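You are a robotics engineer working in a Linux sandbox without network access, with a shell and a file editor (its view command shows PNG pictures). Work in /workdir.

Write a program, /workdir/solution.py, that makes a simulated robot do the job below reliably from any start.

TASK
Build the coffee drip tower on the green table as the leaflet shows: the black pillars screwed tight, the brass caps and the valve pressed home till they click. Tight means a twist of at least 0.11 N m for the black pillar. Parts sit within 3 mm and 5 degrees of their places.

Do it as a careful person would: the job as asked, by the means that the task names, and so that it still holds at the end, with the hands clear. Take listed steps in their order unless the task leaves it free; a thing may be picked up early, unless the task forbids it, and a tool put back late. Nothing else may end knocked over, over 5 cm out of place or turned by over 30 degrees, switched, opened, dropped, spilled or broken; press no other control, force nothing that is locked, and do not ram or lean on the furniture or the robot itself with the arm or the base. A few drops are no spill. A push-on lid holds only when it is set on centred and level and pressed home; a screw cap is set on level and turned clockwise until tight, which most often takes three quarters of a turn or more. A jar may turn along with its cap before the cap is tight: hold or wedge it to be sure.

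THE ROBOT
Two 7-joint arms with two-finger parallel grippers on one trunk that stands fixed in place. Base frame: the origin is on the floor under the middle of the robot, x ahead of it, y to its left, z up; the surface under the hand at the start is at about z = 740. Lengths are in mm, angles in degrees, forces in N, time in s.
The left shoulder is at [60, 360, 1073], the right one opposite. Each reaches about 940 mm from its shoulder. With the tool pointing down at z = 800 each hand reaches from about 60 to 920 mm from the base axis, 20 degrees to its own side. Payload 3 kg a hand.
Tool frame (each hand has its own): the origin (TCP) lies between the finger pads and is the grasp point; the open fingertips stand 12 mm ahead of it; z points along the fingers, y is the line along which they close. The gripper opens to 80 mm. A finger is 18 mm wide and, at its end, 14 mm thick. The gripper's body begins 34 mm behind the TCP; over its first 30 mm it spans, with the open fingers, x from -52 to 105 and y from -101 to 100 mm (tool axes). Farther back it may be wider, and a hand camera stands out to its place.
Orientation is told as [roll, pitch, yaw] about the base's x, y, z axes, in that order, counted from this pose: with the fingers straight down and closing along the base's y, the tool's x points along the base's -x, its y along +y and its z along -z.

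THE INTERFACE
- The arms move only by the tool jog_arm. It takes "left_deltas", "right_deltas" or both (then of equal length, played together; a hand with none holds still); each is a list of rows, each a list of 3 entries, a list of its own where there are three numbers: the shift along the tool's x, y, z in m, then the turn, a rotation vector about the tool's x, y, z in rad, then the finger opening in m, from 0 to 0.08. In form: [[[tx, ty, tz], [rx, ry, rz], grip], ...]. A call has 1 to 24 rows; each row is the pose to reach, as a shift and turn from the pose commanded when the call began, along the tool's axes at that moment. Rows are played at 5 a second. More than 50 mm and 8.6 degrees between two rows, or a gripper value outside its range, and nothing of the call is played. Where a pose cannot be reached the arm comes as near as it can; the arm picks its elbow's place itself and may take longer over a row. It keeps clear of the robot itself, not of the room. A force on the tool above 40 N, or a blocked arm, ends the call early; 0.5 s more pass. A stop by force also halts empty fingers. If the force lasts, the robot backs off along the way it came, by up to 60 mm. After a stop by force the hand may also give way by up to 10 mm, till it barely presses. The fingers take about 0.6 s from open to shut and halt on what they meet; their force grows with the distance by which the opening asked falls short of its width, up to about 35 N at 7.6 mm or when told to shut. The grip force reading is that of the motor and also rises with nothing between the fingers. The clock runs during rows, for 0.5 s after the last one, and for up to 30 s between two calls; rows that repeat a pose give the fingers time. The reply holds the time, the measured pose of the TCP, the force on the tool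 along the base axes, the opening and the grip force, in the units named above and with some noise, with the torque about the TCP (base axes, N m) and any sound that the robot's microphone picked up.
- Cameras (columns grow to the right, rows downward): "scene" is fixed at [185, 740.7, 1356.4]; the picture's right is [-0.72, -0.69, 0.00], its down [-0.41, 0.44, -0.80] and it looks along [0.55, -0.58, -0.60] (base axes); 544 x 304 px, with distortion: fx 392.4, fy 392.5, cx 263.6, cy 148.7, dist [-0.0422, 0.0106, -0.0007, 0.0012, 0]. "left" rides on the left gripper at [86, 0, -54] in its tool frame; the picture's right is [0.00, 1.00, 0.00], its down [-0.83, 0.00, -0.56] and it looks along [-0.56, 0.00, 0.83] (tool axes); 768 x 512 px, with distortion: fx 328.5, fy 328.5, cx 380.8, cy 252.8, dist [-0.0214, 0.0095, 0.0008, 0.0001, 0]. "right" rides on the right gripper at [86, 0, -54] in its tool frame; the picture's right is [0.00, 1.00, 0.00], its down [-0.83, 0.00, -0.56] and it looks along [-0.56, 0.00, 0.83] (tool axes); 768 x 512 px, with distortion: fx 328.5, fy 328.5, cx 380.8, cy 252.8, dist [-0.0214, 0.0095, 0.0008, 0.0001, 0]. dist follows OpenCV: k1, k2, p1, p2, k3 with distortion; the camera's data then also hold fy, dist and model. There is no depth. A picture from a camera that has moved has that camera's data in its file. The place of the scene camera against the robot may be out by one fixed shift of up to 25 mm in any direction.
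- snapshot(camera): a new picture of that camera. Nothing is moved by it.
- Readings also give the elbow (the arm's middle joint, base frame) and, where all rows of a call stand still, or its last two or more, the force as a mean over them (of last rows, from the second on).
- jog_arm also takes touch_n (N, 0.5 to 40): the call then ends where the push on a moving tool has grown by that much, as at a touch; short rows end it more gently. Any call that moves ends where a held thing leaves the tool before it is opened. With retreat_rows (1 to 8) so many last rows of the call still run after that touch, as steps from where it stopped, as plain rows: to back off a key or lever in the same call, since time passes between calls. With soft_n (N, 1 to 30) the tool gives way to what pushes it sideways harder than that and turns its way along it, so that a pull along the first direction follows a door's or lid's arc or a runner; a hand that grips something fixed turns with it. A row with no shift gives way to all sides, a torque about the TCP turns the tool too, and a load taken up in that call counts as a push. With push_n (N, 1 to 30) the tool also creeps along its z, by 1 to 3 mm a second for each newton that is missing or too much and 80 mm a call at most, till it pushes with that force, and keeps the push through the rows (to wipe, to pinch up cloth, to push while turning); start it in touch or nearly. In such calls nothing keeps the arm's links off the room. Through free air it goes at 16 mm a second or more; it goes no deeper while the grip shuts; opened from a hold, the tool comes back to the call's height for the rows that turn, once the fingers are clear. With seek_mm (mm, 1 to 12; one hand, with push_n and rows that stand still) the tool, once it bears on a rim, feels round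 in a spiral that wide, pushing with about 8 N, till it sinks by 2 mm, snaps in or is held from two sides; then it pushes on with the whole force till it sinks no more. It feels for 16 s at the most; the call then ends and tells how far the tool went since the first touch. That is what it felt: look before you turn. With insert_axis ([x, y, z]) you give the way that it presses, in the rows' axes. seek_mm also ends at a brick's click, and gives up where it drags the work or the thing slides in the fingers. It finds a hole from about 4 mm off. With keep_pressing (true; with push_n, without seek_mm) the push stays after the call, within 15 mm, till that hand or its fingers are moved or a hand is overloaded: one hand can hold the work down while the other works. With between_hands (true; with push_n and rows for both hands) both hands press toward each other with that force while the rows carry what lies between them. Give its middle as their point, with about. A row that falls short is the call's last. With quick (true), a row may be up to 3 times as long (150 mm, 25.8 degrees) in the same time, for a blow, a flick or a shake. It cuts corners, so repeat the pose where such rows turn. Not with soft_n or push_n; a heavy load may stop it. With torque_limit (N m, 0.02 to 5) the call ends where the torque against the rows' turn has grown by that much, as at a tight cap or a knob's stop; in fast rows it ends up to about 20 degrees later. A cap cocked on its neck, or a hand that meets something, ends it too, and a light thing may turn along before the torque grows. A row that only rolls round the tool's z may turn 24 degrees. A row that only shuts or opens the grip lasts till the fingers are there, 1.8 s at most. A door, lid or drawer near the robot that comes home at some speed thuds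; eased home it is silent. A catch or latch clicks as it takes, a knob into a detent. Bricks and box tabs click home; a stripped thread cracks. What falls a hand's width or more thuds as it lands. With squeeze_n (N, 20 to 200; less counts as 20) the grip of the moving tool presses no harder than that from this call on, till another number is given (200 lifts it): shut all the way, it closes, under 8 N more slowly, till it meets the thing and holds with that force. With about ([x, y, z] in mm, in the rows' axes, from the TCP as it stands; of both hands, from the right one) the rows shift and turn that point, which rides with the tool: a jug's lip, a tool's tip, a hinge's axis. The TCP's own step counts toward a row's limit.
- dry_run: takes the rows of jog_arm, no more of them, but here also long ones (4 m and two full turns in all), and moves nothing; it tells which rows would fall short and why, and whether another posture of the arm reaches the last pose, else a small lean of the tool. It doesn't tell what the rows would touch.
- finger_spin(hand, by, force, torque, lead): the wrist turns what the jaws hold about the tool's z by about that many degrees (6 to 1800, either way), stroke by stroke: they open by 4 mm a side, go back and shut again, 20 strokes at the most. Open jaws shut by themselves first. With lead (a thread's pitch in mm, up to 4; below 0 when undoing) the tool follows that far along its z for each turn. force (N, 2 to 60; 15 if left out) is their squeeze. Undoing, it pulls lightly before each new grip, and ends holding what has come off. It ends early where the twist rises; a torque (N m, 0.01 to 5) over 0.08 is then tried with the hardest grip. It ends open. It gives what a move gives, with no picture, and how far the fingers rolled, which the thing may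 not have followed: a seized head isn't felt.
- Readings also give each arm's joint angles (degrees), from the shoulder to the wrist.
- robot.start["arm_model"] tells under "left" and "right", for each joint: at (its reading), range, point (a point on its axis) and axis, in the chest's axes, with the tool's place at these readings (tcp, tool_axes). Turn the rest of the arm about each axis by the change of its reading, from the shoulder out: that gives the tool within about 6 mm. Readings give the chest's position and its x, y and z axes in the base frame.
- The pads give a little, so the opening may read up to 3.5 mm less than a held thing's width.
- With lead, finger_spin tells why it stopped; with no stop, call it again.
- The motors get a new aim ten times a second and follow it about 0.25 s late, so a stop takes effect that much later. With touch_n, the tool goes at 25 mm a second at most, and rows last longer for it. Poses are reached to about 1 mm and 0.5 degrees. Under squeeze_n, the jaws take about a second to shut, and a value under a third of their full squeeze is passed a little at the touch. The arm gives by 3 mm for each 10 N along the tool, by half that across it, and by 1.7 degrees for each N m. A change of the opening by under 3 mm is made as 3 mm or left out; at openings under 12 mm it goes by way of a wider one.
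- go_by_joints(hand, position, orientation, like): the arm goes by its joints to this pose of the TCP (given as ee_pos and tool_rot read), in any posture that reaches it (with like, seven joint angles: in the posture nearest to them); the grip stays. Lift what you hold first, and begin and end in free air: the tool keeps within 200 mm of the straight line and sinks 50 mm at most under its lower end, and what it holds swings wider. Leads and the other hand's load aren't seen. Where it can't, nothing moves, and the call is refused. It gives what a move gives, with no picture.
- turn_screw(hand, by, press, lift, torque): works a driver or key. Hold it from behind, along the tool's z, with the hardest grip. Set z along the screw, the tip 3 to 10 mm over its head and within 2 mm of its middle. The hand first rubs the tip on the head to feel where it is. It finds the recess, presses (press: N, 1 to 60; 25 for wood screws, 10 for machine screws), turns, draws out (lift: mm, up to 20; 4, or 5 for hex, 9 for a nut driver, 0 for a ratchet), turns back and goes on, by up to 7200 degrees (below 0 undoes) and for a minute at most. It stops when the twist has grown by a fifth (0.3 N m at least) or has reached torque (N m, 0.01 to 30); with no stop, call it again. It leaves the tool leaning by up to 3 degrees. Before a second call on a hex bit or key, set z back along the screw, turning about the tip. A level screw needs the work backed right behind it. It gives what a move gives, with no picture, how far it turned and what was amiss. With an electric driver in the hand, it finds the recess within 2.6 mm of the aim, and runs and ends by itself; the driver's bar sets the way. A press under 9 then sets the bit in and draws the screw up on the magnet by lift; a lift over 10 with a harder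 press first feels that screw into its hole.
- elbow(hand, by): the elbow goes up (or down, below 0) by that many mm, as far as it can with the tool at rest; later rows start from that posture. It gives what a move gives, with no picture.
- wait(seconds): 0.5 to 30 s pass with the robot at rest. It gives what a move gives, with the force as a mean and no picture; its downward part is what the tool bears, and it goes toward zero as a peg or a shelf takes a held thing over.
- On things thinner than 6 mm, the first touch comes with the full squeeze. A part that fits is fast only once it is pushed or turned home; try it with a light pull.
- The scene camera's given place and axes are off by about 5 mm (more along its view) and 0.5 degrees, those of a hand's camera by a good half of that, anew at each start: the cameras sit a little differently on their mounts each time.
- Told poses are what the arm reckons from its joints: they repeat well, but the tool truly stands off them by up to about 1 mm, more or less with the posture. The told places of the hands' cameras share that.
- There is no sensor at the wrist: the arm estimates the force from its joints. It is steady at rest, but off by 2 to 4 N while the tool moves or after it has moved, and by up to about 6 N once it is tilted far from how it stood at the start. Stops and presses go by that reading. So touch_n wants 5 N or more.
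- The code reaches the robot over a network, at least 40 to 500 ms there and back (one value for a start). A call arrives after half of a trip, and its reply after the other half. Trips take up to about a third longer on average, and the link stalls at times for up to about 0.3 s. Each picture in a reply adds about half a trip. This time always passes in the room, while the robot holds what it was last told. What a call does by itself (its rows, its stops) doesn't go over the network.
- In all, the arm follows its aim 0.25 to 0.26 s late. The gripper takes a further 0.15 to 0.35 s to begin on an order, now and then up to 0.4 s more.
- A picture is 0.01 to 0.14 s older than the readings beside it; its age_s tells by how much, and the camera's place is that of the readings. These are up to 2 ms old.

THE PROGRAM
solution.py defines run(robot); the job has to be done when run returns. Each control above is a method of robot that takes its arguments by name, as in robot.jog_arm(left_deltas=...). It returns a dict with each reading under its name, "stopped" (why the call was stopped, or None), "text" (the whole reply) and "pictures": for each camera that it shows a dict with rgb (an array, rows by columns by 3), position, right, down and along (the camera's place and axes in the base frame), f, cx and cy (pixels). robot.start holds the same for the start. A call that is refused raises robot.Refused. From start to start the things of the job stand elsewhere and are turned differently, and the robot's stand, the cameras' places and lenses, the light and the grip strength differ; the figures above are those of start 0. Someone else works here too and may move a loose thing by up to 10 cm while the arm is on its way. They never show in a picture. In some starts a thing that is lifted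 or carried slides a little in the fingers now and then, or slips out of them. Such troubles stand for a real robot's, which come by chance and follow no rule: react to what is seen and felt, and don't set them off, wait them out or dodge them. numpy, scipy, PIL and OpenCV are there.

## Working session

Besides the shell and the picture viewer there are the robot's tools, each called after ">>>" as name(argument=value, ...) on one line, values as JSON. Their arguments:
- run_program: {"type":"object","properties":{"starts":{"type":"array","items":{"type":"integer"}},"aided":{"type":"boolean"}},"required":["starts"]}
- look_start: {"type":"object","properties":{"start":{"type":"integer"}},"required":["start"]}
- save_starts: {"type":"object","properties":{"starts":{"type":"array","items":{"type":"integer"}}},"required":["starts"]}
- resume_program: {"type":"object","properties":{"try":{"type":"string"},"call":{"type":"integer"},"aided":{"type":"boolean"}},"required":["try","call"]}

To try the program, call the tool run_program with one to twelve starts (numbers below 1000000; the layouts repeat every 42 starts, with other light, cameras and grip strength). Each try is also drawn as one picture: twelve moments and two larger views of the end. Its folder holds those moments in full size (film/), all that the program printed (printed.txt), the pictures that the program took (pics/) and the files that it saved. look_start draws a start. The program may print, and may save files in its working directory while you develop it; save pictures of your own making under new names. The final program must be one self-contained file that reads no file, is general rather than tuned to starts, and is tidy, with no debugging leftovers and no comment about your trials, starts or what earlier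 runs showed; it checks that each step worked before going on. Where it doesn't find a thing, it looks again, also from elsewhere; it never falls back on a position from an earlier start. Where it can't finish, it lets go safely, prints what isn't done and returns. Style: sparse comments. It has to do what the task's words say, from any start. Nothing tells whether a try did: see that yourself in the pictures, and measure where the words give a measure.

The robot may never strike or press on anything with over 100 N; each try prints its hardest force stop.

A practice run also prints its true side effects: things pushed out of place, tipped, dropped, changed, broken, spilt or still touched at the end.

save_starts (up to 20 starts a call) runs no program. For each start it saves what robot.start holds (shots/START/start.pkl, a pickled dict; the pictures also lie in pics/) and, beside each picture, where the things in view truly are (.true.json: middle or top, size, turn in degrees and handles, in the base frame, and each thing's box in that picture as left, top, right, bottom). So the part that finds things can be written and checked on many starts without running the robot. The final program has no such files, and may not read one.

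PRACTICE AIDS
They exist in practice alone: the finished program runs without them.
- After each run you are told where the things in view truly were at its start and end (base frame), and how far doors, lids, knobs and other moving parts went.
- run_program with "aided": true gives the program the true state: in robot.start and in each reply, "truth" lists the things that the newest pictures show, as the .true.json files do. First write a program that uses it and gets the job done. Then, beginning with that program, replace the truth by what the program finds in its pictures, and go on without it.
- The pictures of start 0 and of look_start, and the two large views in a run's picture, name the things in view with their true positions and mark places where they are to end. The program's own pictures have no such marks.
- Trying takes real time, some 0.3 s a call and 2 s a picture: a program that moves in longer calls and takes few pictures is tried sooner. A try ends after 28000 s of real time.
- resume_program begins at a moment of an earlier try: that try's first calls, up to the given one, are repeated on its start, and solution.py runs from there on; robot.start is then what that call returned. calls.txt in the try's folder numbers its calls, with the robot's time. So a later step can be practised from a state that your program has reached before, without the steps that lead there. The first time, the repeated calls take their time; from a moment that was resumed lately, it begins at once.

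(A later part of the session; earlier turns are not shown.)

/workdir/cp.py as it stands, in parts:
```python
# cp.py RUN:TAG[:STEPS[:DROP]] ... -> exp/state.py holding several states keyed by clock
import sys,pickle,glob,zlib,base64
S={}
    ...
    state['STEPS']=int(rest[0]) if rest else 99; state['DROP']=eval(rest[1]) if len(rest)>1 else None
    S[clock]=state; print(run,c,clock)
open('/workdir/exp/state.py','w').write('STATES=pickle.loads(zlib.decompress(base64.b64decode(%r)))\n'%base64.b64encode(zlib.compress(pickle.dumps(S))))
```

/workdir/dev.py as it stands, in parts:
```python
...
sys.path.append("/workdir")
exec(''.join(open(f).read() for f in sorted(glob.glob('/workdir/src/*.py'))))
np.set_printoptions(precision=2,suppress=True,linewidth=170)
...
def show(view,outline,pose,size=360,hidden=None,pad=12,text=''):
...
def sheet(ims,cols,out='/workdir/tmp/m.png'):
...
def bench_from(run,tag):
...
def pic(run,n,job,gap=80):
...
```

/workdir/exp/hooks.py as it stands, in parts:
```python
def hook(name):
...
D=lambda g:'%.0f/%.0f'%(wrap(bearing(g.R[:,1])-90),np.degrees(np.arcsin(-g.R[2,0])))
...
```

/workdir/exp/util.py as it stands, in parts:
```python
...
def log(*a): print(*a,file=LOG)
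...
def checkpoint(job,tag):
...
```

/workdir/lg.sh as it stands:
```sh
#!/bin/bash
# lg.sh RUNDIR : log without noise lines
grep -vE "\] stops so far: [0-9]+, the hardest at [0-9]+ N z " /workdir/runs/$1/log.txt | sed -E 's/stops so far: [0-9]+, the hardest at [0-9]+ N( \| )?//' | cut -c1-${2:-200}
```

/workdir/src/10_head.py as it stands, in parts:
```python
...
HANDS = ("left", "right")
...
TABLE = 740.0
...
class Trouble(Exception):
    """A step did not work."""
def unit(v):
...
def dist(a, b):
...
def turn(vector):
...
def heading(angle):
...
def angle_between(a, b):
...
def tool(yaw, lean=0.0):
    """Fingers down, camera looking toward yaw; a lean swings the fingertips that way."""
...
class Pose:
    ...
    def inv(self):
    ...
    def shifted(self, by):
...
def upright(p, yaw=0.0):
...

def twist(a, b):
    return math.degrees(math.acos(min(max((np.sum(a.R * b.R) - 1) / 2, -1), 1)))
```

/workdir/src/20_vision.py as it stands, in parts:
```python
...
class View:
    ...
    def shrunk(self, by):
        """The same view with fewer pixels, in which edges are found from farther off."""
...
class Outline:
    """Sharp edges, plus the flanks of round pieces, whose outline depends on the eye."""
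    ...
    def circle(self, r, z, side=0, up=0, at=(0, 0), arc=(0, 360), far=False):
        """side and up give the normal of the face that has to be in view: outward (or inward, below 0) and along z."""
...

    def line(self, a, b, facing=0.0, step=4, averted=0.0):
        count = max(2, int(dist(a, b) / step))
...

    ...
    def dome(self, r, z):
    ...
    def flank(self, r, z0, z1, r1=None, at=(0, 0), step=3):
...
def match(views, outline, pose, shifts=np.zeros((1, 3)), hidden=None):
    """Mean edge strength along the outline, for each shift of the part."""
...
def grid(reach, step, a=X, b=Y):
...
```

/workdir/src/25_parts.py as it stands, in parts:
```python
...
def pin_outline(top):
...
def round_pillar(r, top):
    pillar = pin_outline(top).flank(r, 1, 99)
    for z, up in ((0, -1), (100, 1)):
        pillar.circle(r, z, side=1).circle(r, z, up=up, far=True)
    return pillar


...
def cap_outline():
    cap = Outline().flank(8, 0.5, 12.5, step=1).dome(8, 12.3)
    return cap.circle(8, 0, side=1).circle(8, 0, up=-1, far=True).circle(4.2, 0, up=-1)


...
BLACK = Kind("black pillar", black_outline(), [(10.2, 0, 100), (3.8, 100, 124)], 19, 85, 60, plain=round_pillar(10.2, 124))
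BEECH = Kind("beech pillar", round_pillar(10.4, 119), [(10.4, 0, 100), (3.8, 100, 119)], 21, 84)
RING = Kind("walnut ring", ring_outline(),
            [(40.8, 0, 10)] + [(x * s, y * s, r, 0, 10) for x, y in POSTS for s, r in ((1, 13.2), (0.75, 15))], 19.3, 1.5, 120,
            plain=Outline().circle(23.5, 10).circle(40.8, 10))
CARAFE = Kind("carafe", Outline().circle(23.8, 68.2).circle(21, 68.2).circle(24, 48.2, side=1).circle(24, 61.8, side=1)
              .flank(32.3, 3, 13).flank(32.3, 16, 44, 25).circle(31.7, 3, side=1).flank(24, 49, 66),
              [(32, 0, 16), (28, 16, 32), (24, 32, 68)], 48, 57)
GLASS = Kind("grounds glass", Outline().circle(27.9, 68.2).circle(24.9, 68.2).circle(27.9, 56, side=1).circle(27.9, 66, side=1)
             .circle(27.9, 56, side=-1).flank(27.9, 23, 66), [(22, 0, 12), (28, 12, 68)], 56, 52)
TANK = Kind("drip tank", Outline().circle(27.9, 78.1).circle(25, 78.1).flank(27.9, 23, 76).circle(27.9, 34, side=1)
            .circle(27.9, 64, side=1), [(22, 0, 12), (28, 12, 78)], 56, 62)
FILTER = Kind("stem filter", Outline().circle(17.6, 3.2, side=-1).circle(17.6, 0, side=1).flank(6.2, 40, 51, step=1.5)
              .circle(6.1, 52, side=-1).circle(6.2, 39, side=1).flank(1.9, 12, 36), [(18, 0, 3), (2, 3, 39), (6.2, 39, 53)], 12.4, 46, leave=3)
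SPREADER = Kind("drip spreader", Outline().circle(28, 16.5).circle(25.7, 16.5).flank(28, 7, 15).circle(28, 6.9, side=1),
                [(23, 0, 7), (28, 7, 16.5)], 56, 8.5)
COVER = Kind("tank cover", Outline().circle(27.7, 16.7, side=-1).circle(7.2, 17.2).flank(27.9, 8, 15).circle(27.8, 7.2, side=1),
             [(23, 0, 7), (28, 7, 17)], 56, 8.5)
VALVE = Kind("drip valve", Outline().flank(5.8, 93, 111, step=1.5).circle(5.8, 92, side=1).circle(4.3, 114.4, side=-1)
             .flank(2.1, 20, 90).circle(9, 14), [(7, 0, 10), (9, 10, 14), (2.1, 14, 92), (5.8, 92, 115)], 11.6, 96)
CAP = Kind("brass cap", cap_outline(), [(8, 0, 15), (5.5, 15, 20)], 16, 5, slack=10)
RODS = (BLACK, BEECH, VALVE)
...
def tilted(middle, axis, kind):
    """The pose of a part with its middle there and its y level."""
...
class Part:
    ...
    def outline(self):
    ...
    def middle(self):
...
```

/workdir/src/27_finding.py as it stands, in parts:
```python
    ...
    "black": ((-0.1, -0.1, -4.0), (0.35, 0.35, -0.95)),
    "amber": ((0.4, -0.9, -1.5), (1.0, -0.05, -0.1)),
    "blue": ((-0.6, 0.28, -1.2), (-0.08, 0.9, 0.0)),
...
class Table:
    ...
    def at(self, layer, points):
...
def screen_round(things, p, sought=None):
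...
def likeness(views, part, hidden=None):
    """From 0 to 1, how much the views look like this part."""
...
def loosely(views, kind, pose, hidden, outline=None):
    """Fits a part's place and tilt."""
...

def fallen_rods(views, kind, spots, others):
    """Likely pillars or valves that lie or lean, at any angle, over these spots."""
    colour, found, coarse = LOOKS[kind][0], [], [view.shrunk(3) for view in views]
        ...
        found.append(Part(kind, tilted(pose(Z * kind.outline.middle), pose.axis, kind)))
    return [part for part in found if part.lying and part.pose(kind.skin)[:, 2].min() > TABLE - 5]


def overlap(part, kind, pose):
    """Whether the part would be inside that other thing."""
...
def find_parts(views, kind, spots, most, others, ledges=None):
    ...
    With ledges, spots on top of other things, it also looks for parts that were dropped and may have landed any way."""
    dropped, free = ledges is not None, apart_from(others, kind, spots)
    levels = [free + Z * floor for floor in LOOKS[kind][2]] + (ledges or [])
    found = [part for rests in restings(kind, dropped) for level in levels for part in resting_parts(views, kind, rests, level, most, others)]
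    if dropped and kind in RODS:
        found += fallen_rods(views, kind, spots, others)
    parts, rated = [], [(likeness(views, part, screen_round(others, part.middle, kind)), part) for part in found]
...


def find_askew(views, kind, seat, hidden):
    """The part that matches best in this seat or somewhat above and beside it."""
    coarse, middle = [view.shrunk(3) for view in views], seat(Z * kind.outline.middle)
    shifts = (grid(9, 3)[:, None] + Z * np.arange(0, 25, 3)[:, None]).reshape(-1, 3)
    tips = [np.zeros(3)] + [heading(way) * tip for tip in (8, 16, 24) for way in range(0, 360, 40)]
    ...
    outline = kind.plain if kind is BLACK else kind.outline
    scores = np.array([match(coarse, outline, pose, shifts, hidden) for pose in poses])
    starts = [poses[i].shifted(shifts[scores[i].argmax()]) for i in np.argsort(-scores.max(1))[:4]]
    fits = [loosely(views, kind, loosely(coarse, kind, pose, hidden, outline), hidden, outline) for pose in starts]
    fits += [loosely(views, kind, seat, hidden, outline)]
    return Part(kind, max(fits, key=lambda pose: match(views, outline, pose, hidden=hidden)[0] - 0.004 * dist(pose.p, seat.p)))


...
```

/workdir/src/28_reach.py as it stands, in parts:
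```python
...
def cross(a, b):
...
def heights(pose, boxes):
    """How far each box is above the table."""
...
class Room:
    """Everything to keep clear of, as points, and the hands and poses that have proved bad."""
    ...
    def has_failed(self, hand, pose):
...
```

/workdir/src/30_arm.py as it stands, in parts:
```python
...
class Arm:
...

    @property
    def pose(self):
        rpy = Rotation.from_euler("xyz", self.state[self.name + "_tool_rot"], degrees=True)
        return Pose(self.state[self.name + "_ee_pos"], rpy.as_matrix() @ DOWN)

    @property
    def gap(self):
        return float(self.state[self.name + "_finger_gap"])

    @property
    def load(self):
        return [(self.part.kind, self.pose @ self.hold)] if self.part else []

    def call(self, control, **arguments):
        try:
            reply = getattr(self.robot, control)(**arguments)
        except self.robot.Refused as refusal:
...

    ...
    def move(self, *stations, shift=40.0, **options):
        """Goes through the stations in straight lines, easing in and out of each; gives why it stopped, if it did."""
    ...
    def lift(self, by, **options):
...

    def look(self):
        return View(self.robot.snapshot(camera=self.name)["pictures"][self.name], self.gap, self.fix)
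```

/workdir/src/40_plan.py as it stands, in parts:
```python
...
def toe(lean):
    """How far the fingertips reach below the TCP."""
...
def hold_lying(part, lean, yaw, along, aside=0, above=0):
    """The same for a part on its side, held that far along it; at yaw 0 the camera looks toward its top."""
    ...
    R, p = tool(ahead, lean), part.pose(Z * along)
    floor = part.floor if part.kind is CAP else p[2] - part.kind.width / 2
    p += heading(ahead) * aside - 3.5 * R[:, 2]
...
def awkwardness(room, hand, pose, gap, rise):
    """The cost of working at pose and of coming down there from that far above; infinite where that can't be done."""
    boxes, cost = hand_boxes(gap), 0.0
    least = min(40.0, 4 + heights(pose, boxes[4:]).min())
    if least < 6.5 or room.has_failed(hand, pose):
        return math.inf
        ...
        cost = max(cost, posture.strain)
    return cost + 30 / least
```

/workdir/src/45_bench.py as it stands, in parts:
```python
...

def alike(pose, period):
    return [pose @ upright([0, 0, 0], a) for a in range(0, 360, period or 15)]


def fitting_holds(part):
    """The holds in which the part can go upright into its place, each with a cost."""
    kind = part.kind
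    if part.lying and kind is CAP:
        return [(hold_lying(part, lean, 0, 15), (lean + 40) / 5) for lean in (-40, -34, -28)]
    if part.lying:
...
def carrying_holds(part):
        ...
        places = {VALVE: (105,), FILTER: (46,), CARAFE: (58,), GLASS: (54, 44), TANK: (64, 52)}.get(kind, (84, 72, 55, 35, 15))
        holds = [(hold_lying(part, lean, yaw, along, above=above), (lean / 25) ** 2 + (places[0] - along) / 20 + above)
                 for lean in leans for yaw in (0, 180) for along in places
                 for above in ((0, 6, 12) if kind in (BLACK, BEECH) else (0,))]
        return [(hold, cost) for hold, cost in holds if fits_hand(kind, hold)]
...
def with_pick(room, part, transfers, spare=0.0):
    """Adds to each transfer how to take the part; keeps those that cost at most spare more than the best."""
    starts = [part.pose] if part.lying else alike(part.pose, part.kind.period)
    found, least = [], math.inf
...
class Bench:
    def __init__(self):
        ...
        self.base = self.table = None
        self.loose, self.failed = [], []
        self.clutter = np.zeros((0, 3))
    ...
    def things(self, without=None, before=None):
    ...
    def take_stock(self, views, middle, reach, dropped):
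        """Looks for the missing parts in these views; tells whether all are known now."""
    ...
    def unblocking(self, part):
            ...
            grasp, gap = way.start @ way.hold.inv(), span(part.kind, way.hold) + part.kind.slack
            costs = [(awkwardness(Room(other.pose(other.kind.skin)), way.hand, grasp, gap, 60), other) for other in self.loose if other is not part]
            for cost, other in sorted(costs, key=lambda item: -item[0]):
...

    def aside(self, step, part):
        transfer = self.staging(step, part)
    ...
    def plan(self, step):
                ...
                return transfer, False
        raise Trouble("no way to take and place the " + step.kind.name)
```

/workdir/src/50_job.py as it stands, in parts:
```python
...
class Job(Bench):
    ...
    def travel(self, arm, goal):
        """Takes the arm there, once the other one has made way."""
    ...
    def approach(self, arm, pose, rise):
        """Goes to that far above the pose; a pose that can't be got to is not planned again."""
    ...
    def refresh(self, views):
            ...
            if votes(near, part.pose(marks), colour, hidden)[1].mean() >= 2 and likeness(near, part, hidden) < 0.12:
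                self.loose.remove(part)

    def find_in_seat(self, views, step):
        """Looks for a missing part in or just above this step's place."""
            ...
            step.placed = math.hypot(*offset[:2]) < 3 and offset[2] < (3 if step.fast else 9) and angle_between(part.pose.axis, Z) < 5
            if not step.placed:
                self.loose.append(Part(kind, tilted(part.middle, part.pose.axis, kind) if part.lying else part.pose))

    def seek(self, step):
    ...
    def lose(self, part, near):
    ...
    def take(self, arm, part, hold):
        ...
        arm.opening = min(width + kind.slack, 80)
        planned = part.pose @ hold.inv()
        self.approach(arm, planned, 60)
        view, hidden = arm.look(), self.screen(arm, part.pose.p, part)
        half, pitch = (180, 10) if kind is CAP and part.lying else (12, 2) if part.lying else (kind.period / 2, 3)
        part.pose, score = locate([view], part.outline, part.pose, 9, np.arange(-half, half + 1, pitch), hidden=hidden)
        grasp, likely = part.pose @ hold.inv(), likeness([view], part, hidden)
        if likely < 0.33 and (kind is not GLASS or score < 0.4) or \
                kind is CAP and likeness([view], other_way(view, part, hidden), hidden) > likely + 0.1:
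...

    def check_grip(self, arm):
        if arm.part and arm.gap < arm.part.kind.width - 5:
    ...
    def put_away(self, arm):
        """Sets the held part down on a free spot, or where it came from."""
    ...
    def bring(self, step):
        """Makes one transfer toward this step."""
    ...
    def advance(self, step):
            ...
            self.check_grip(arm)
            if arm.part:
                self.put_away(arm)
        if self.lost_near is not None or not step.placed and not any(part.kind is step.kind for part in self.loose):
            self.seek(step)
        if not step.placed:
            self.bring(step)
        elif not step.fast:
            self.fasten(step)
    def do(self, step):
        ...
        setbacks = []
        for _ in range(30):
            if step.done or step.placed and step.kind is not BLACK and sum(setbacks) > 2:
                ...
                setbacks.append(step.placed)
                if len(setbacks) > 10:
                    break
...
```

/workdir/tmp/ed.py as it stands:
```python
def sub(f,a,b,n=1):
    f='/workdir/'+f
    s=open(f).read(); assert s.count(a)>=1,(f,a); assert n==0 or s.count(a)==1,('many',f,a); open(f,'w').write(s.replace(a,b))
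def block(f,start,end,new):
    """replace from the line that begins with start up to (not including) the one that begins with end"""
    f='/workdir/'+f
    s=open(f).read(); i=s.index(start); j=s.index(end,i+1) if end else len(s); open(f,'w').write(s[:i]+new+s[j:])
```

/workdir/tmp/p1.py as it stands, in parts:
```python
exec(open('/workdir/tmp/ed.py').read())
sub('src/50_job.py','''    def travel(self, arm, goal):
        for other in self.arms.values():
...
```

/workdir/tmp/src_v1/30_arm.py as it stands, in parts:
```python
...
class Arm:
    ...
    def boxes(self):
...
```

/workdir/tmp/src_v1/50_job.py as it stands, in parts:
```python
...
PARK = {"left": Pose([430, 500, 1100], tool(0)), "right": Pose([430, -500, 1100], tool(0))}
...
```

```bash
cd /workdir && cat > tmp/e.py <<'E'
exec(open('/workdir/tmp/ed.py').read())
f='src/27_finding.py'
sub(f,'"amber": ((0.4, -0.9, -1.5)','"amber": ((0.45, -2.0, -1.5)')
sub(f,'''def fallen_rods(views''','''def best_fits(views, kind, outline, poses, shifts, hidden):
    """Fits the part, beginning with those of these poses and shifts that match best."""
    coarse = [view.shrunk(2 if kind is CAP else 3) for view in views]
    scores = np.array([match(coarse, outline, pose, shifts, hidden) for pose in poses])
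    starts = [poses[i].shifted(shifts[scores[i].argmax()]) for i in np.argsort(-scores.max(1))[:5]]
    return [loosely(views, kind, loosely(coarse, kind, pose, hidden, outline), hidden, outline) for pose in starts]


def tumbled(views, near, hidden):
    """Likely parts that rest at any angle, maybe propped on something, about where this one is thought to be."""
    kind, step, found = near.kind, 1.5 if near.kind is CAP else 3, []
    views = sorted(views, key=lambda view: dist(view.cam.p, near.middle))[:4]
    axes = [turn(Z * yaw) @ turn(Y * tilt) @ Z for tilt in (range(0, 33, 8) if kind is RING else range(0, 181, 15))
            for yaw in np.linspace(0, 360, 1 + int(24 * math.sin(math.radians(tilt))), endpoint=False)]
    poses = [tilted(near.middle, axis, kind) for axis in axes]
    poses = [pose.shifted(Z * (TABLE - pose(kind.skin)[:, 2].min())) for pose in poses]
    shifts = (grid(4 * step, step)[:, None] + Z * np.arange(0, near.floor - TABLE + 13, 3)[:, None]).reshape(-1, 3)
    for pose in best_fits(views, kind, kind.plain, poses, shifts, hidden):
        pose = tilted(pose(Z * kind.outline.middle), pose.axis, kind)
        pose = max(alike(pose, 3)[:40 if kind is RING else 1], key=lambda spun: match(views, kind.outline, spun, hidden=hidden)[0])
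        found.append(Part(kind, pose, max(pose(kind.skin)[:, 2].min(), TABLE)))
    return [part for part in found if part.pose(kind.skin)[:, 2].min() > TABLE - 3]


def fallen_rods(views''')
block(f,'''    if dropped and kind in RODS:
        found +=''','''def find_askew''','''    rated = rate(found)
    if dropped and kind in RODS:
        rated += rate(fallen_rods(views, kind, spots, others))
    elif dropped and rated and rated[0][0] > 0.2:
        rated += rate(tumbled(views, rated[0][1], screen_round(others, rated[0][1].middle, kind)), 0.93)
    parts = []
    for score, part in sorted(rated, key=lambda item: -item[0]):
        if score > 0.35 and all(dist(part.middle[:2], other.middle[:2]) > 1.5 * kind.radius for other in parts):
            part.score = score
            parts.append(part)
    return parts[:most]


''')
sub(f,'''    dropped, free = ledges is not None''','''    def rate(candidates, weight=1.0):
        fitting = [part for part in candidates if not any(overlap(part, *other) for other in others)]
        return sorted(((weight * likeness(views, part, screen_round(others, part.middle, kind)), part) for part in fitting),
                      key=lambda item: -item[0])

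    dropped, free = ledges is not None''')
block(f,'''    coarse, middle = [view.shrunk(3) for view in views], seat(Z''','''    shifts = (grid(9, 3)''','''    middle = seat(Z * kind.outline.middle)
''')
block(f,'''    scores = np.array([match(coarse, outline, pose, shifts, hidden) for pose in poses])
    starts = [poses[i].shifted(shifts[scores[i].argmax()]) for i in np.argsort(-scores.max(1))[:4]]''','''    return Part(kind, max(fits''','''    fits = best_fits(views, kind, outline, poses, shifts, hidden) + [loosely(views, kind, seat, hidden, outline)]
''')
sub('src/45_bench.py','''def alike(pose, period):
    return [pose @ upright([0, 0, 0], a) for a in range(0, 360, period or 15)]


''','')
sub('src/10_head.py','''def twist(a, b):''','''def alike(pose, period):
    return [pose @ upright([0, 0, 0], a) for a in range(0, 360, period or 15)]


def twist(a, b):''')
E
python3 tmp/e.py; cat > tmp/t13.py <<'E'
exec(open('/workdir/dev.py').read())
ims=[]
for a in sys.argv[1:]:
    run,cp,kind,nums=a.split(':'); job=bench_from(run,cp); kind=globals()[kind]; V=[pic(run,int(n),job) for n in nums.split(',')]
    mid=np.mean([v.tool.p for v in V],0); mid[2]=TABLE
    ps=sorted([p for p in job.loose if p.kind is kind],key=lambda p:dist(p.middle,mid)); job.loose.remove(ps[0]); n=len(job.loose); t=time.time()
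    job.take_stock(V,mid,190,True)
    for p in job.loose[n:]:
        print(run,p.kind.name,p.middle,'tilt %.0f floor %.0f score %.2f'%(angle_between(p.pose.axis,Z),p.floor,p.score),'%.0fs'%(time.time()-t)); ims+=[show(v,p.outline,p.pose,260) for v in V]
sheet(ims,3)
E
python3 tmp/t13.py 032_start25:04:CARAFE:157,159,161 032_start25:04:CARAFE:171,173,175 032_start20:$(ls runs/032_start20/cp_* | tail -1 | sed 's/.*cp_\(..\).*/\1/'):CAP:384,386,388
```

```text
032_start25 carafe [471.21 210.06 773.29] tilt 89 floor 741 score 0.45 9s
032_start25 carafe [472.1  210.44 772.63] tilt 89 floor 740 score 0.48 7s
032_start20 brass cap [438.06 273.63 750.69] tilt 178 floor 741 score 0.62 5s
```

View /workdir/tmp/m.png

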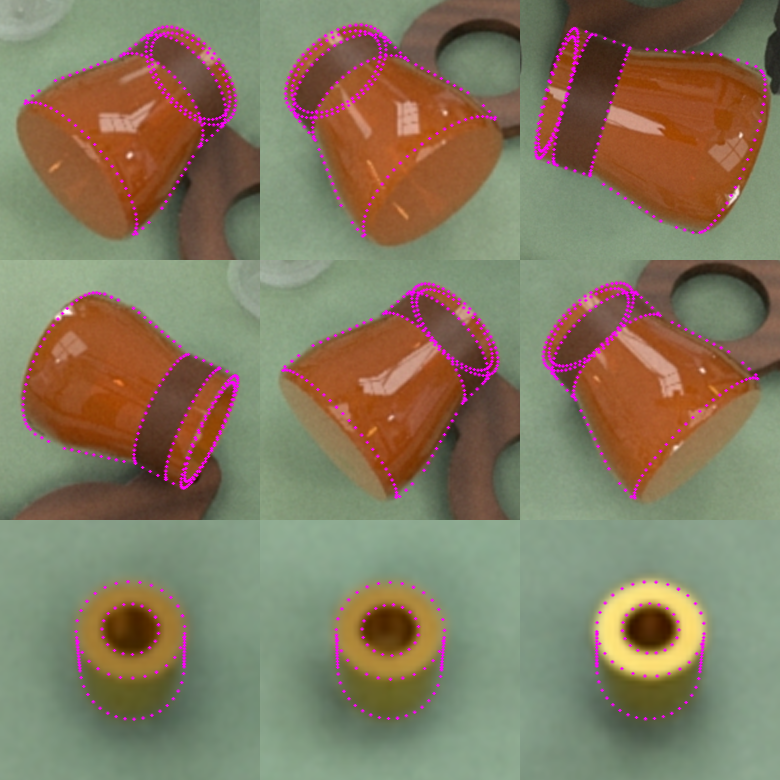

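```bash
cd /workdir && cat > tmp/e.py <<'E'
exec(open('/workdir/tmp/ed.py').read())
f='src/25_parts.py'
sub(f,'''    def line(self, a, b, facing=0.0, step=4''','''    def rim(self, r, z, up):
        """The edge between an outer wall and a face that looks up (1) or down (-1)."""
        return self.circle(r, z, side=1).circle(r, z, up=up, far=True)

    def line(self, a, b, facing=0.0, step=4''') if False else None
sub('src/20_vision.py','''    def line(self, a, b, facing=0.0, step=4''','''    def rim(self, r, z, up):
        """The edge between an outer wall and a face that looks up (1) or down (-1)."""
        return self.circle(r, z, side=1).circle(r, z, up=up, far=True)

    def line(self, a, b, facing=0.0, step=4''')
import glob
def where(t): return [g[9:] for g in glob.glob('/workdir/src/*.py') if t in open(g).read()][0]
def s(a,b): sub(where(a),a,b)
s('''    pillar = pin_outline(top).flank(r, 1, 99)
    for z, up in ((0, -1), (100, 1)):
        pillar.circle(r, z, side=1).circle(r, z, up=up, far=True)
    return pillar
''','''    return pin_outline(top).flank(r, 1, 99).rim(r, 0, -1).rim(r, 100, 1)
''')
s('''    cap = Outline().flank(8, 0.5, 12.5, step=1).dome(8, 12.3)
    return cap.circle(8, 0, side=1).circle(8, 0, up=-1, far=True).circle(4.2, 0, up=-1)
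''','''    return Outline().flank(8, 0.5, 12.5, step=1).dome(8, 12.3).rim(8, 0, -1).circle(4.2, 0, up=-1)
''')
s('Outline().circle(23.8, 68.2).circle(21, 68.2)','Outline().rim(23.8, 68.2, 1).circle(21, 68.2, up=1)')
s('.circle(31.7, 3, side=1).flank(24, 49, 66)','.rim(31.7, 3, -1).flank(24, 49, 66)')
s('''Outline().circle(28, 16.5).circle(25.7, 16.5).flank(28, 7, 15).circle(28, 6.9, side=1),
''','''Outline().rim(28, 16.5, 1).circle(25.7, 16.5, up=1).flank(28, 7, 15).rim(28, 6.9, -1)
                .circle(24, 0, up=-1), ''')
s('''.circle(24, 0, up=-1),                 [(23''','''.circle(24, 0, up=-1), [(23''')
s('''Outline().circle(27.7, 16.7, side=-1).circle(7.2, 17.2).flank(27.9, 8, 15).circle(27.8, 7.2, side=1),
             [(23''','''Outline().circle(27.7, 16.7, up=1, far=True).circle(7.2, 17.2, up=1).flank(27.9, 8, 15).rim(27.8, 7.2, -1)
             .circle(24, 0, up=-1).circle(7.2, 0, up=-1), [(23''')
s('''    @property
    def lying(self):
        return angle_between(self.pose.axis, Z) > (8 if self.kind in RODS else 45)
''','''    @property
    def tilt(self):
        return angle_between(self.pose.axis, Z)

    @property
    def lying(self):
        return self.tilt > (8 if self.kind in RODS else 45)

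    @property
    def upturned(self):
        return self.tilt > 140

    @property
    def skin(self):
        return self.pose(self.kind.skin)
''')
s('part.lying and part.pose(kind.skin)[:, 2].min()','part.lying and part.skin[:, 2].min()')
s('for part in found if part.pose(kind.skin)[:, 2].min()','for part in found if part.skin[:, 2].min()')
s('Room(other.pose(other.kind.skin))','Room(other.skin)')
s('floor = part.floor if part.kind is CAP else p[2] - part.kind.width / 2','floor = part.floor if part.kind is CAP else max(p[2] - part.kind.width / 2, part.floor)')
s('''    least = min(40.0, 4 + heights(pose, boxes[4:]).min())
    if least < 6.5 or room.has_failed(hand, pose):''','''    above = heights(pose, boxes)
    least, tips = min(40.0, 4 + above[4:].min()), above[:4].min()
    if least < 6.5 or tips < -6 or room.has_failed(hand, pose):''')
s('    return cost + 30 / least','    return cost + 30 / least + 2 * max(-tips, 0)')
block('src/45_bench.py','''    if part.lying and kind is CAP:
        return [(hold_lying(part, lean, yaw, 15''','''        holds = [(hold_lying''','''    if part.lying and kind is CAP and abs(part.tilt - 100) < 15:
        return [(hold_lying(part, lean, yaw, 15 if lean <= -28 and yaw == 0 else 10, aside),
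                 (lean / 15) ** 2 + (1 + 3 * abs(heading(yaw)[1])) * (yaw % 180 > 0) + abs(aside) / 2)
                for lean in leans for yaw in range(0, 360, 15) for aside in (0, 4, -4)]
    if part.lying:
        places = {VALVE: (105,), FILTER: (46,), CARAFE: (58,), GLASS: (54, 44), TANK: (64, 52), CAP: (8,), SPREADER: (12,), COVER: (12,)}
        places = (24,) if part.upturned and kind in (GLASS, TANK) else places.get(kind, (84, 72, 55, 35, 15))
''')
s('''                 for lean in leans for yaw in (0, 180) for along in places
                 for above in ((0, 6, 12) if kind in (BLACK, BEECH) else (0,))]''','''                 for lean in leans[5 * part.upturned:] for yaw in (0, 180) for along in places
                 for above in {BLACK: (0, 6), BEECH: (0, 6, 12)}.get(kind, (0,))]''')
s('starts = [part.pose] if part.lying else alike(part.pose, part.kind.period)','starts = [part.pose] if part.lying and not part.upturned else alike(part.pose, part.kind.period)')
s('''        raise Trouble("no way to take and place the " + step.kind.name)''','''        self.misses += [part.middle for part in parts] * 3
        raise Trouble("no way to take and place the " + step.kind.name)''')
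s('self.loose, self.failed = [], []','self.loose, self.failed, self.misses = [], [], []')
s('''    def aside(self, step, part):''','''    def stubborn(self):
        """A low or tipped part that the fingers have failed to take again and again."""
        for part in self.loose:
            if (part.kind.height < 25 or part.tilt > 8) and sum(dist(part.middle, p) < 35 for p in self.misses) >= 3:
                return part
        return None

    def shoving(self, part):
        """The hand, and where its shut fingers begin and end, to push the part toward open table."""
        room, others, skin = self.room(self.things()), self.room(self.things(part)), part.skin - part.middle
        obstacles, options = cKDTree(others.points), []
        for way in range(0, 360, 15):
            ahead = heading(way)
            gaps = [min(obstacles.query(part.skin + ahead * s)[0].min(), 25) for s in (10, 20, 30)]
            if min(gaps) < 3 or self.table.at(self.table.leeway, part.middle + ahead * 60) < 40:
                continue
            behind = part.middle + ahead * ((skin[abs(skin @ np.cross(Z, ahead)) < 14] @ ahead).min() - 17)
            for hand, yaw, lean in itertools.product(HANDS, (0, 180), (0, 25, -25)):
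                for up in np.arange(-3, skin[:, 2].max() - 4, 2):
                    start = Pose(behind + Z * (up + toe(lean)), tool(way + yaw, lean))
                    cost = awkwardness(room, hand, start, 0, 50) + awkwardness(others, hand, start.shifted(ahead * 38), 0, 50)
                    if cost < math.inf:
                        options.append((cost / 4 + abs(lean) / 5 - sum(gaps) / 3, hand, start, start.shifted(ahead * 38)))
                        break
        if not options:
            raise Trouble(f"no way to shift the {part.kind.name}")
        return min(options, key=lambda option: option[0])[1:]

    def aside(self, step, part):''')
f='src/50_job.py'
sub(f,'''        planned = part.pose @ hold.inv()
        self.approach(arm, planned, 60)''','''        planned = part.pose @ hold.inv()
        self.misses.append(part.middle)
        self.approach(arm, planned, 60)''')
sub(f,'''        self.loose.remove(part)
        arm.part, arm.hold = part''','''        self.loose.remove(part)
        self.misses = [p for p in self.misses if dist(p, part.middle) > 50]
        arm.part, arm.hold = part''')
sub(f,"half, pitch = (180, 10) if kind is CAP and part.lying else (12, 2) if part.lying else (kind.period / 2, 3)",
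"half, pitch = (180, 10) if kind is CAP and 45 < part.tilt < 140 else (12, 2) if part.tilt > 8 else (kind.period / 2, 3)")
sub(f,"if likely < 0.33 and (kind is not GLASS or score < 0.4) or","if likely < 0.33 and score < (0.4 if kind is GLASS else 0.6) or")
sub(f,'''    def check_grip(self, arm):''','''    def shove(self, part):
        self.misses = []
        hand, start, end = self.shoving(part)
        arm = self.arms[hand]
        arm.opening = 0
        self.approach(arm, start, 50)
        if arm.move(start, shift=4, touch_n=8):
            self.failed.append((hand, start))
        else:
            arm.move(end, shift=2.5, touch_n=10)
            arm.move(arm.pose.shifted(unit(start.p - end.p) * 4))
        arm.lift(60, shift=10)
        self.lose(part, part.middle + (end.p - start.p) * 0.7)

    def check_grip(self, arm):''')
sub(f,'''        if not step.placed:
            self.bring(step)
''','''        if self.stubborn():
            self.shove(self.stubborn())
        elif not step.placed:
            self.bring(step)
''')
sub(f,'''            if arm.part:
                self.put_away(arm)
        if self.lost_near''','''            if arm.part:
                self.put_away(arm)
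            if arm.contorted:
                with contextlib.suppress(Trouble):
                    self.travel(arm, PARK[arm.name])
                    arm.unwind()
        if self.lost_near''')
sub(f,'for _ in range(30):','for _ in range(60):')
sub(f,'if len(setbacks) > 10:','if len(setbacks) > 20:')
f='src/30_arm.py'
sub(f,'''    @property
    def load(self):''','''    @property
    def contorted(self):
        turn_1, bend, turn_2 = self.state[self.name + "_joint angles"][:3]
        return max(abs(turn_1), abs(turn_2)) > 125 or bend < -55

    @property
    def load(self):''')
sub(f,'''    def look(self):''','''    def unwind(self):
        """Takes up an easy posture with the tool where it is."""
        self.call("go_by_joints", hand=self.name, position=self.pose.p.tolist(), like=[0, -15, 0, 135, 0, 60, 0],
                  orientation=[float(angle) for angle in self.state[self.name + "_tool_rot"]])

    def look(self):''')
open('/workdir/exp/hooks.py','a').write('''@hook('shoving')
def _(old,self,part):
    t=time.process_time(); r=old(self,part); log('SHOVE',part.kind.name,part.middle,r[0],r[1].p,D(r[1]),r[2].p-r[1].p,'%.1fs'%(time.process_time()-t)); return r
_unwind=Arm.unwind
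def unwind(self):
    j=self.state[self.name+'_joint angles']; _unwind(self); log('UNWIND',j,self.state[self.name+'_joint angles'])
Arm.unwind=unwind
''')
E
python3 tmp/e.py; grep -n -A2 '^SPREADER\|^COVER\|^CARAFE' src/25_parts.py; ls runs/032_start20/cp_* | tail -1; python3 cp.py 032_start9:01:2 032_start20:$(ls runs/032_start20/cp_* | tail -1 | sed 's/.*cp_\(..\).*/\1/'):1 032_start25:04:2 && ./mk.sh exp/util.py exp/state.py exp/hooks.py exp/e7.py
```

```text
65:CARAFE = Kind("carafe", Outline().rim(23.8, 68.2, 1).circle(21, 68.2, up=1).circle(24, 48.2, side=1).circle(24, 61.8, side=1)
66-              .flank(32.3, 3, 13).flank(32.3, 16, 44, 25).rim(31.7, 3, -1).flank(24, 49, 66),
67-              [(32, 0, 16), (28, 16, 32), (24, 32, 68)], 48, 57)
--
74:SPREADER = Kind("drip spreader", Outline().rim(28, 16.5, 1).circle(25.7, 16.5, up=1).flank(28, 7, 15).rim(28, 6.9, -1)
75-                .circle(24, 0, up=-1), [(23, 0, 7), (28, 7, 16.5)], 56, 8.5)
76:COVER = Kind("tank cover", Outline().circle(27.7, 16.7, up=1, far=True).circle(7.2, 17.2, up=1).flank(27.9, 8, 15).rim(27.8, 7.2, -1)
77-             .circle(24, 0, up=-1).circle(7.2, 0, up=-1), [(23, 0, 7), (28, 7, 17)], 56, 8.5)
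78-VALVE = Kind("drip valve", Outline().flank(5.8, 93, 111, step=1.5).circle(5.8, 92, side=1).circle(4.3, 114.4, side=-1)
runs/032_start20/cp_17.pkl
032_start9 ['49', '218.5', 's', 'jog_arm'] 218.5
032_start20 ['331', '1095.2', 's', 'jog_arm'] 1095.2
032_start25 ['103', '529.3', 's', 'jog_arm'] 529.3
```

>>> resume_program(try="032_start9", call=49, aided=true)

```text
start 9: the program ran to its end; ended at 564 s after 59 calls; force stops 0; side effects: none; picture: runs/033_start9/film.png
truly, at the start (base frame, mm): beech pillar middle [548.0, -143.0, 811.0], turned -60.0 degrees; beech pillar middle [576.0, -190.0, 811.0], turned -60.0 degrees; beech pillar middle [603.0, -238.0, 811.0], turned -60.0 degrees; walnut ring middle [467.0, 200.0, 745.0], turned -95.0 degrees; walnut ring middle [690.0, 192.0, 745.0], turned -92.0 degrees; amber carafe middle [493.0, 338.0, 774.0], turned 21.0 degrees; grounds glass middle [627.0, 332.0, 774.0], turned 141.0 degrees; blue drip tank middle [733.0, 319.0, 779.0], turned -118.0 degrees; stem filter middle [760.0, -40.0, 766.0], turned 97.0 degrees; drip spreader middle [730.0, 76.0, 748.0], turned 93.0 degrees; tank cover middle [781.0, -155.0, 748.0], turned -64.0 degrees; black pillar middle [488.0, -178.0, 814.0], turned -60.0 degrees; brass cap middle [695.0, -149.0, 748.0], turned 73.0 degrees; black pillar middle [515.0, -225.0, 814.0], turned -60.0 degrees; brass cap middle [512.0, -387.0, 748.0], turned -93.0 degrees; black pillar middle [543.0, -273.0, 814.0], turned -60.0 degrees
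truly, at the end (base frame, mm): beech pillar middle [548.0, -143.0, 811.0], turned -60.0 degrees; beech pillar middle [576.0, -190.0, 811.0], turned -60.0 degrees; beech pillar middle [603.0, -238.0, 811.0], turned -60.0 degrees; walnut ring middle [467.0, 200.0, 745.0], turned -95.0 degrees; walnut ring middle [690.0, 192.0, 745.0], turned -92.0 degrees; amber carafe middle [493.0, 338.0, 774.0], turned 21.0 degrees; grounds glass middle [627.0, 332.0, 774.0], turned 141.0 degrees; blue drip tank middle [733.0, 319.0, 779.0], turned -118.0 degrees; stem filter middle [760.0, -40.0, 766.0], turned 97.0 degrees; drip spreader middle [730.0, 76.0, 748.0], turned 93.0 degrees; tank cover middle [781.0, -155.0, 748.0], turned -64.0 degrees; black pillar middle [637.0, 7.0, 825.0], turned -65.0 degrees; brass cap middle [695.0, -149.0, 748.0], turned 73.0 degrees; black pillar middle [545.0, -33.0, 825.0], turned -51.0 degrees; brass cap middle [512.0, -387.0, 748.0], turned -93.0 degrees; black pillar middle [556.0, 67.0, 825.0], turned -81.0 degrees
Setback: the black pillar slipped out.
finished 563.5 4
```

>>> resume_program(try="032_start20", call=331, aided=true)

```text
start 20: the program ran to its end; ended at 1238 s after 52 calls; force stops 0; side effects: none; picture: runs/034_start20/film.png
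truly, at the start (base frame, mm): beech pillar middle [700.0, 10.0, 811.0], turned -90.0 degrees; beech pillar middle [700.0, -45.0, 811.0], turned -90.0 degrees; beech pillar middle [700.0, -100.0, 811.0], turned -90.0 degrees; walnut ring middle [578.0, 345.0, 745.0], turned -90.0 degrees; walnut ring middle [722.0, 343.0, 745.0], turned -91.0 degrees; amber carafe middle [498.0, 520.0, 774.0], turned 50.0 degrees; grounds glass middle [405.0, 347.0, 774.0], turned 83.0 degrees; blue drip tank middle [669.0, 464.0, 779.0], turned -87.0 degrees; stem filter middle [858.0, 23.0, 766.0], turned 142.0 degrees; drip spreader middle [765.0, 125.0, 748.0], turned 74.0 degrees; tank cover middle [873.0, 99.0, 748.0], turned -3.0 degrees; black pillar middle [630.0, 10.0, 814.0], turned -90.0 degrees; brass cap middle [522.0, -68.0, 748.0], turned 135.0 degrees; black pillar middle [630.0, -45.0, 814.0], turned -90.0 degrees; brass cap middle [497.0, 66.0, 748.0], turned -156.0 degrees; black pillar middle [630.0, -100.0, 814.0], turned -90.0 degrees
truly, at the end (base frame, mm): beech pillar middle [683.0, 155.0, 933.0], turned -67.0 degrees; beech pillar middle [605.0, 218.0, 933.0], turned -54.0 degrees; beech pillar middle [590.0, 119.0, 933.0], turned -53.0 degrees; walnut ring middle [617.0, 152.0, 978.0], turned 142.0 degrees; walnut ring middle [641.0, 161.0, 868.0], turned -98.0 degrees; amber carafe middle [626.0, 164.0, 797.0], turned 57.0 degrees; grounds glass middle [627.0, 163.0, 889.0], turned 75.0 degrees; blue drip tank middle [669.0, 464.0, 779.0], turned -87.0 degrees; stem filter middle [626.0, 163.0, 886.0], turned 179.0 degrees; drip spreader middle [627.0, 163.0, 925.0], turned 67.0 degrees; tank cover middle [400.0, -140.0, 748.0], turned 133.0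 degrees; black pillar middle [605.0, 218.0, 825.0], turned -53.0 degrees; brass cap middle [522.0, -68.0, 748.0], turned 135.0 degrees; black pillar middle [590.0, 119.0, 825.0], turned -53.0 degrees; brass cap middle [683.0, 155.0, 994.0], turned 81.0 degrees; black pillar middle [684.0, 155.0, 825.0], turned 8.0 degrees
Setback: the brass cap slipped out.
finished 1238.1 15
```

>>> resume_program(try="032_start25", call=103, aided=true)

```text
start 25: the program ran to its end; ended at 717 s after 85 calls; force stops 0; side effects: none; picture: runs/035_start25/film.png
truly, at the start (base frame, mm): beech pillar middle [539.0, -192.0, 811.0], turned -70.0 degrees; beech pillar middle [558.0, -244.0, 811.0], turned -70.0 degrees; beech pillar middle [577.0, -296.0, 811.0], turned -70.0 degrees; walnut ring middle [417.0, 150.0, 745.0], turned 165.0 degrees; walnut ring middle [704.0, 195.0, 745.0], turned 83.0 degrees; amber carafe middle [427.0, 297.0, 774.0], turned -41.0 degrees; grounds glass middle [575.0, 230.0, 774.0], turned -68.0 degrees; blue drip tank middle [608.0, 348.0, 779.0], turned -93.0 degrees; stem filter middle [432.0, -56.0, 766.0], turned -33.0 degrees; drip spreader middle [721.0, -3.0, 748.0], turned 114.0 degrees; tank cover middle [734.0, -323.0, 748.0], turned 54.0 degrees; black pillar middle [474.0, -216.0, 814.0], turned -70.0 degrees; brass cap middle [775.0, -67.0, 748.0], turned 129.0 degrees; black pillar middle [492.0, -268.0, 814.0], turned -70.0 degrees; brass cap middle [797.0, -213.0, 748.0], turned 132.0 degrees; black pillar middle [511.0, -319.0, 814.0], turned -70.0 degrees
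truly, at the end (base frame, mm): beech pillar middle [539.0, -192.0, 811.0], turned -70.0 degrees; beech pillar middle [558.0, -244.0, 811.0], turned -70.0 degrees; beech pillar middle [577.0, -296.0, 811.0], turned -70.0 degrees; walnut ring middle [568.0, -46.0, 868.0], turned 137.0 degrees; walnut ring middle [704.0, 195.0, 745.0], turned 83.0 degrees; amber carafe middle [578.0, -36.0, 797.0], turned -169.0 degrees; grounds glass middle [575.0, 230.0, 774.0], turned -68.0 degrees; blue drip tank middle [608.0, 348.0, 779.0], turned -93.0 degrees; stem filter middle [432.0, -56.0, 766.0], turned -33.0 degrees; drip spreader middle [401.0, -130.0, 748.0], turned 54.0 degrees; tank cover middle [734.0, -323.0, 748.0], turned 54.0 degrees; black pillar middle [634.0, -49.0, 825.0], turned -71.0 degrees; brass cap middle [775.0, -67.0, 748.0], turned 129.0 degrees; black pillar middle [561.0, 20.0, 825.0], turned -71.0 degrees; brass cap middle [797.0, -213.0, 748.0], turned 132.0 degrees; black pillar middle [538.0, -78.0, 825.0], turned -58.0 degrees
Setback: the carafe slipped out.
Setback: the carafe slipped out.
finished 716.7 6
```

```bash
cd /workdir; for r in 033_start9 034_start20 035_start25; do ./lg.sh $r 170 | grep "PLAN\|SHOVE\|stock\|likeness\|touch\|UNWIND" | head -13; echo; done
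```

```text
PLAN black pillar left cost 3.3 pick [ 515.1 -225.   813.6] -30/-0 put -33/-0 6.0s
  likeness 0.86 [ 515.5 -225.7  813.6] T[515.0, -225.0, 814.0] tilt 0 d001
  stock 3 True [('black pillar', [486.0, -136.0, 802.0], 0, 0.82, 'T[485.0, -136.0, 802.0] tilt 0')]
PLAN black pillar right cost 2.6 pick [ 542.9 -272.6  813.6] 33/-0 put 12/-0 0.6s
  likeness 0.84 [ 542.5 -272.7  813.6] T[543.0, -273.0, 814.0] tilt 0 d002
    [jog_arm right 280s] touch z 865.0 F [-1.6 -0.3  1.9] gap 18.6
PLAN black pillar right cost 2.9 pick [ 485.6 -136.3  801.6] 33/-0 put 40/-0 0.3s
  likeness 0.83 [ 485.  -135.8  801.6] T[485.0, -136.0, 802.0] tilt 0 d006
    [jog_arm right 428s] touch z 864.1 F [-2.5 -1.5  0.2] gap 18.6

PLAN brass cap left cost 10.8 pick [400.  284.1 748. ] 0/-34 put -113/67 3.7s
  likeness 0.79 [400.9 284.9 748. ] T[522.0, -68.0, 748.0] tilt 100 d001
  likeness 0.46 [401.6 284.6 750.1] T[522.0, -68.0, 748.0] tilt 100 d002
  stock 3 True [('brass cap', [455.0, 266.0, 748.0], 101, 0.78, 'T[522.0, -68.0, 748.0] tilt 100')]
PLAN brass cap right cost 13.0 pick [455.  265.9 748. ] -5/0 stage [395.  142.7 749.9] 120/0 6.2s
  likeness 0.72 [454.6 265.8 748. ] T[522.0, -68.0, 748.0] tilt 100 d003
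  likeness 0.69 [457.2 265.5 750.1] T[522.0, -68.0, 748.0] tilt 100 d004
    [jog_arm right 1180s] touch z 753.3 F [0.3 1.7 1.2] gap 14.8
PLAN brass cap left cost 10.8 pick [400.  134.1 748. ] -60/-34 put -114/67 0.4s
  likeness 0.81 [400.2 134.2 748. ] T[522.0, -68.0, 748.0] tilt 100 d005
  likeness 0.67 [400.4 133.4 750.1] T[522.0, -68.0, 748.0] tilt 100 d006
    [jog_arm left 1217s] touch z 1000.8 F [0.7 3.1 0.8] gap 14.5
    [jog_arm left 1221s] heard: snap | touch z 995.9 F [0.9 2.2 1.3] gap 14.5

PLAN carafe left cost 9.1 pick [427.2 297.9 774.1] -150/6 put -73/6 6.1s
  likeness 0.58 [426.8 297.4 774.1] T[427.0, 297.0, 774.0] tilt 0 d001
  stock 3 True [('carafe', [424.0, 287.0, 774.0], 0, 0.7, 'T[424.0, 287.0, 774.0] tilt 0')]
PLAN carafe left cost 9.2 pick [423.5 286.9 774.1] -150/6 put -73/6 0.4s
  likeness 0.57 [423.8 287.  774.1] T[424.0, 287.0, 774.0] tilt 0 d002
  stock 3 True [('carafe', [462.0, 355.0, 769.0], 98, 0.68, 'T[462.0, 354.0, 769.0] tilt 99')]
PLAN carafe left cost 27.0 pick [461.9 355.1 769. ] 69/-49 stage [400.   24.7 740. ] -135/50 1.1s
  likeness 0.69 [462.  353.9 769. ] T[462.0, 354.0, 769.0] tilt 99 d003
    [jog_arm left 635s] touch z 801.2 F [-1.   0.6  3.2] gap 47.0
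PLAN carafe right cost 7.3 pick [400.   24.7 774.1] -30/6 put 47/6 0.5s
  likeness 0.56 [401.7  24.3 774.1] T[401.0, 25.0, 774.0] tilt 0 d005
    [jog_arm right 671s] touch z 833.1 F [ 1.4 -2.5  0. ] gap 47.2
PLAN walnut ring right cost 2.0 pick [420.7 164.3 745. ] 45/-0 put 17/-0 0.8s
```

```bash
cd /workdir && sed -n 30,45p exp/util.py | cut -c1-600; grep -n "left the tool" runs/032_start{9,20,25}/log.txt | cut -c1-90; awk '$2>232 && $2<238' runs/032_start9/calls.txt; awk '$2>573 && $2<580' runs/032_start25/calls.txt;  awk '$2>1110 && $2<1135' runs/032_start20/calls.txt | tr '\n' ';'; grep -n "^2[23][0-9] " runs/032_start25/calls.txt | cut -d: -f2| tr '\n' ';'
```

```text
def snapshot_state(job):
    name={id(v):k for k,v in globals().items() if isinstance(v,Kind)}; P=lambda p:(p.p.tolist(),p.R.tolist())
    return dict(base=P(job.base),steps=[(s.placed,s.fast) for s in job.steps],loose=[(name[id(p.kind)],P(p.pose),p.floor) for p in job.loose],
        fix={h:P(a.fix) for h,a in job.arms.items()},opening={h:a.opening for h,a in job.arms.items()},clutter=np.round(job.clutter,1).astype(np.float32),
        table=(job.table.cells[0,0].tolist(),np.packbits(job.table.top),np.packbits(job.table.bare),len(job.table.top)),taken=np.packbits(job.table.taken))
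def restore(job,d):
    job.base=Pose(*d['base']); job.loose=[Part(globals()[k],Pose(*p),f) for k,p,f in d['loose']]; job.clutter=np.array(d['clutter'],float)
    for s,done in zip(job.steps,d['steps']): s.placed,s.fast=done if isinstance(done,tuple) else (done,done or s.fast)
    for h,a in job.arms.items(): a.fix=Pose(*d['fix'][h]); a.opening=d['opening'][h]
    o,top,bare,n=d['table']; t=job.table=Table.__new__(Table); t.cells=table_grid(np.array(o)+640,640,4).reshape(n,n,3)
    t.top,t.bare=(np.unpackbits(m)[:n*n].reshape(n,n)>0 for m in (top,bare)); t.taken=np.unpackbits(d['taken'])[:n*n].reshape(n,n)>0 if 'taken' in d else t.top&False; t.leeway=4*cv2.distanceTransform(t.top.astype(np.uint8),cv2.DIST_L2,3)
def checkpoint(job,tag):
    clock=job.arms['left'].state['clock']
    pickle.dump((clock,snapshot_state(job)),open('cp_%s.pkl'%tag,'wb')); log('== checkpoint',tag,'clock',clock,'wall %.0f'%(time.time()-T0))
T0=time.time()
runs/032_start9/log.txt:18:    [jog_arm left 234s] stopped in row 7 (left hand): the held 
runs/032_start20/log.txt:165:    [jog_arm left 1117s] heard: thud | stopped in row 6 (left
runs/032_start25/log.txt:47:    [jog_arm left 547s] stopped in row 1 (left hand): the held
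runs/032_start25/log.txt:55:    [jog_arm left 575s] stopped in row 4 (left hand): the held
58 233.7 s jog_arm
59 236.6 s jog_arm
60 236.6 s snapshot
125 573.1 s jog_arm
126 573.8 s jog_arm
127 575.2 s jog_arm
336 1110.1 s jog_arm;337 1112.0 s jog_arm;338 1113.7 s jog_arm;339 1114.9 s jog_arm;340 1117.1 s jog_arm;341 1120.5 s jog_arm;342 1120.9 s snapshot;343 1124.5 s jog_arm;344 1124.9 s snapshot;345 1129.0 s jog_arm;346 1129.4 s snapshot;220 792.3 s jog_arm;221 793.0 s jog_arm;222 796.4 s jog_arm;223 796.5 s snapshot;
```

```bash
cd /workdir && cat > tmp/e.py <<'E'
exec(open('/workdir/tmp/ed.py').read())
sub('cp.py',"    S[clock]=state;","""    if len(rest)>2:
        c=[l for l in L if l[0]==rest[2]][0]; clock=float(c[1]); k,x,y,lx,ly=rest[3].split(',')
        state['loose'].remove(min([p for p in state['loose'] if p[0]==k],key=lambda p:(p[1][0][0]-float(x))**2+(p[1][0][1]-float(y))**2)); state['lost']=[float(lx),float(ly),900]
    S[clock]=state;""")
sub('cp.py','# cp.py RUN:TAG[:STEPS[:DROP]]','# cp.py RUN:TAG[:STEPS[:DROP[:CALL:KIND,x,y,lostx,losty]]]')
sub('exp/util.py',"def checkpoint(job,tag):","    job.lost_near=np.array(d['lost']) if 'lost' in d else None\ndef checkpoint(job,tag):")
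E
python3 tmp/e.py; sed -n 128,131p runs/032_start25/calls.txt; python3 cp.py 032_start9:01:2:None:60:BLACK,515,-225,507,-75 032_start20:17:1:None:342:CAP,400,284,435,278 032_start25:04:1:None:129:CARAFE,427,297,443,237 && ./mk.sh exp/util.py exp/state.py exp/hooks.py exp/e7.py
```

```text
128 580.7 s jog_arm
129 582.6 s jog_arm
130 582.7 s snapshot
131 585.8 s jog_arm
032_start9 ['60', '236.6', 's', 'snapshot'] 236.6
032_start20 ['342', '1120.9', 's', 'snapshot'] 1120.9
032_start25 ['129', '582.6', 's', 'jog_arm'] 582.6
```

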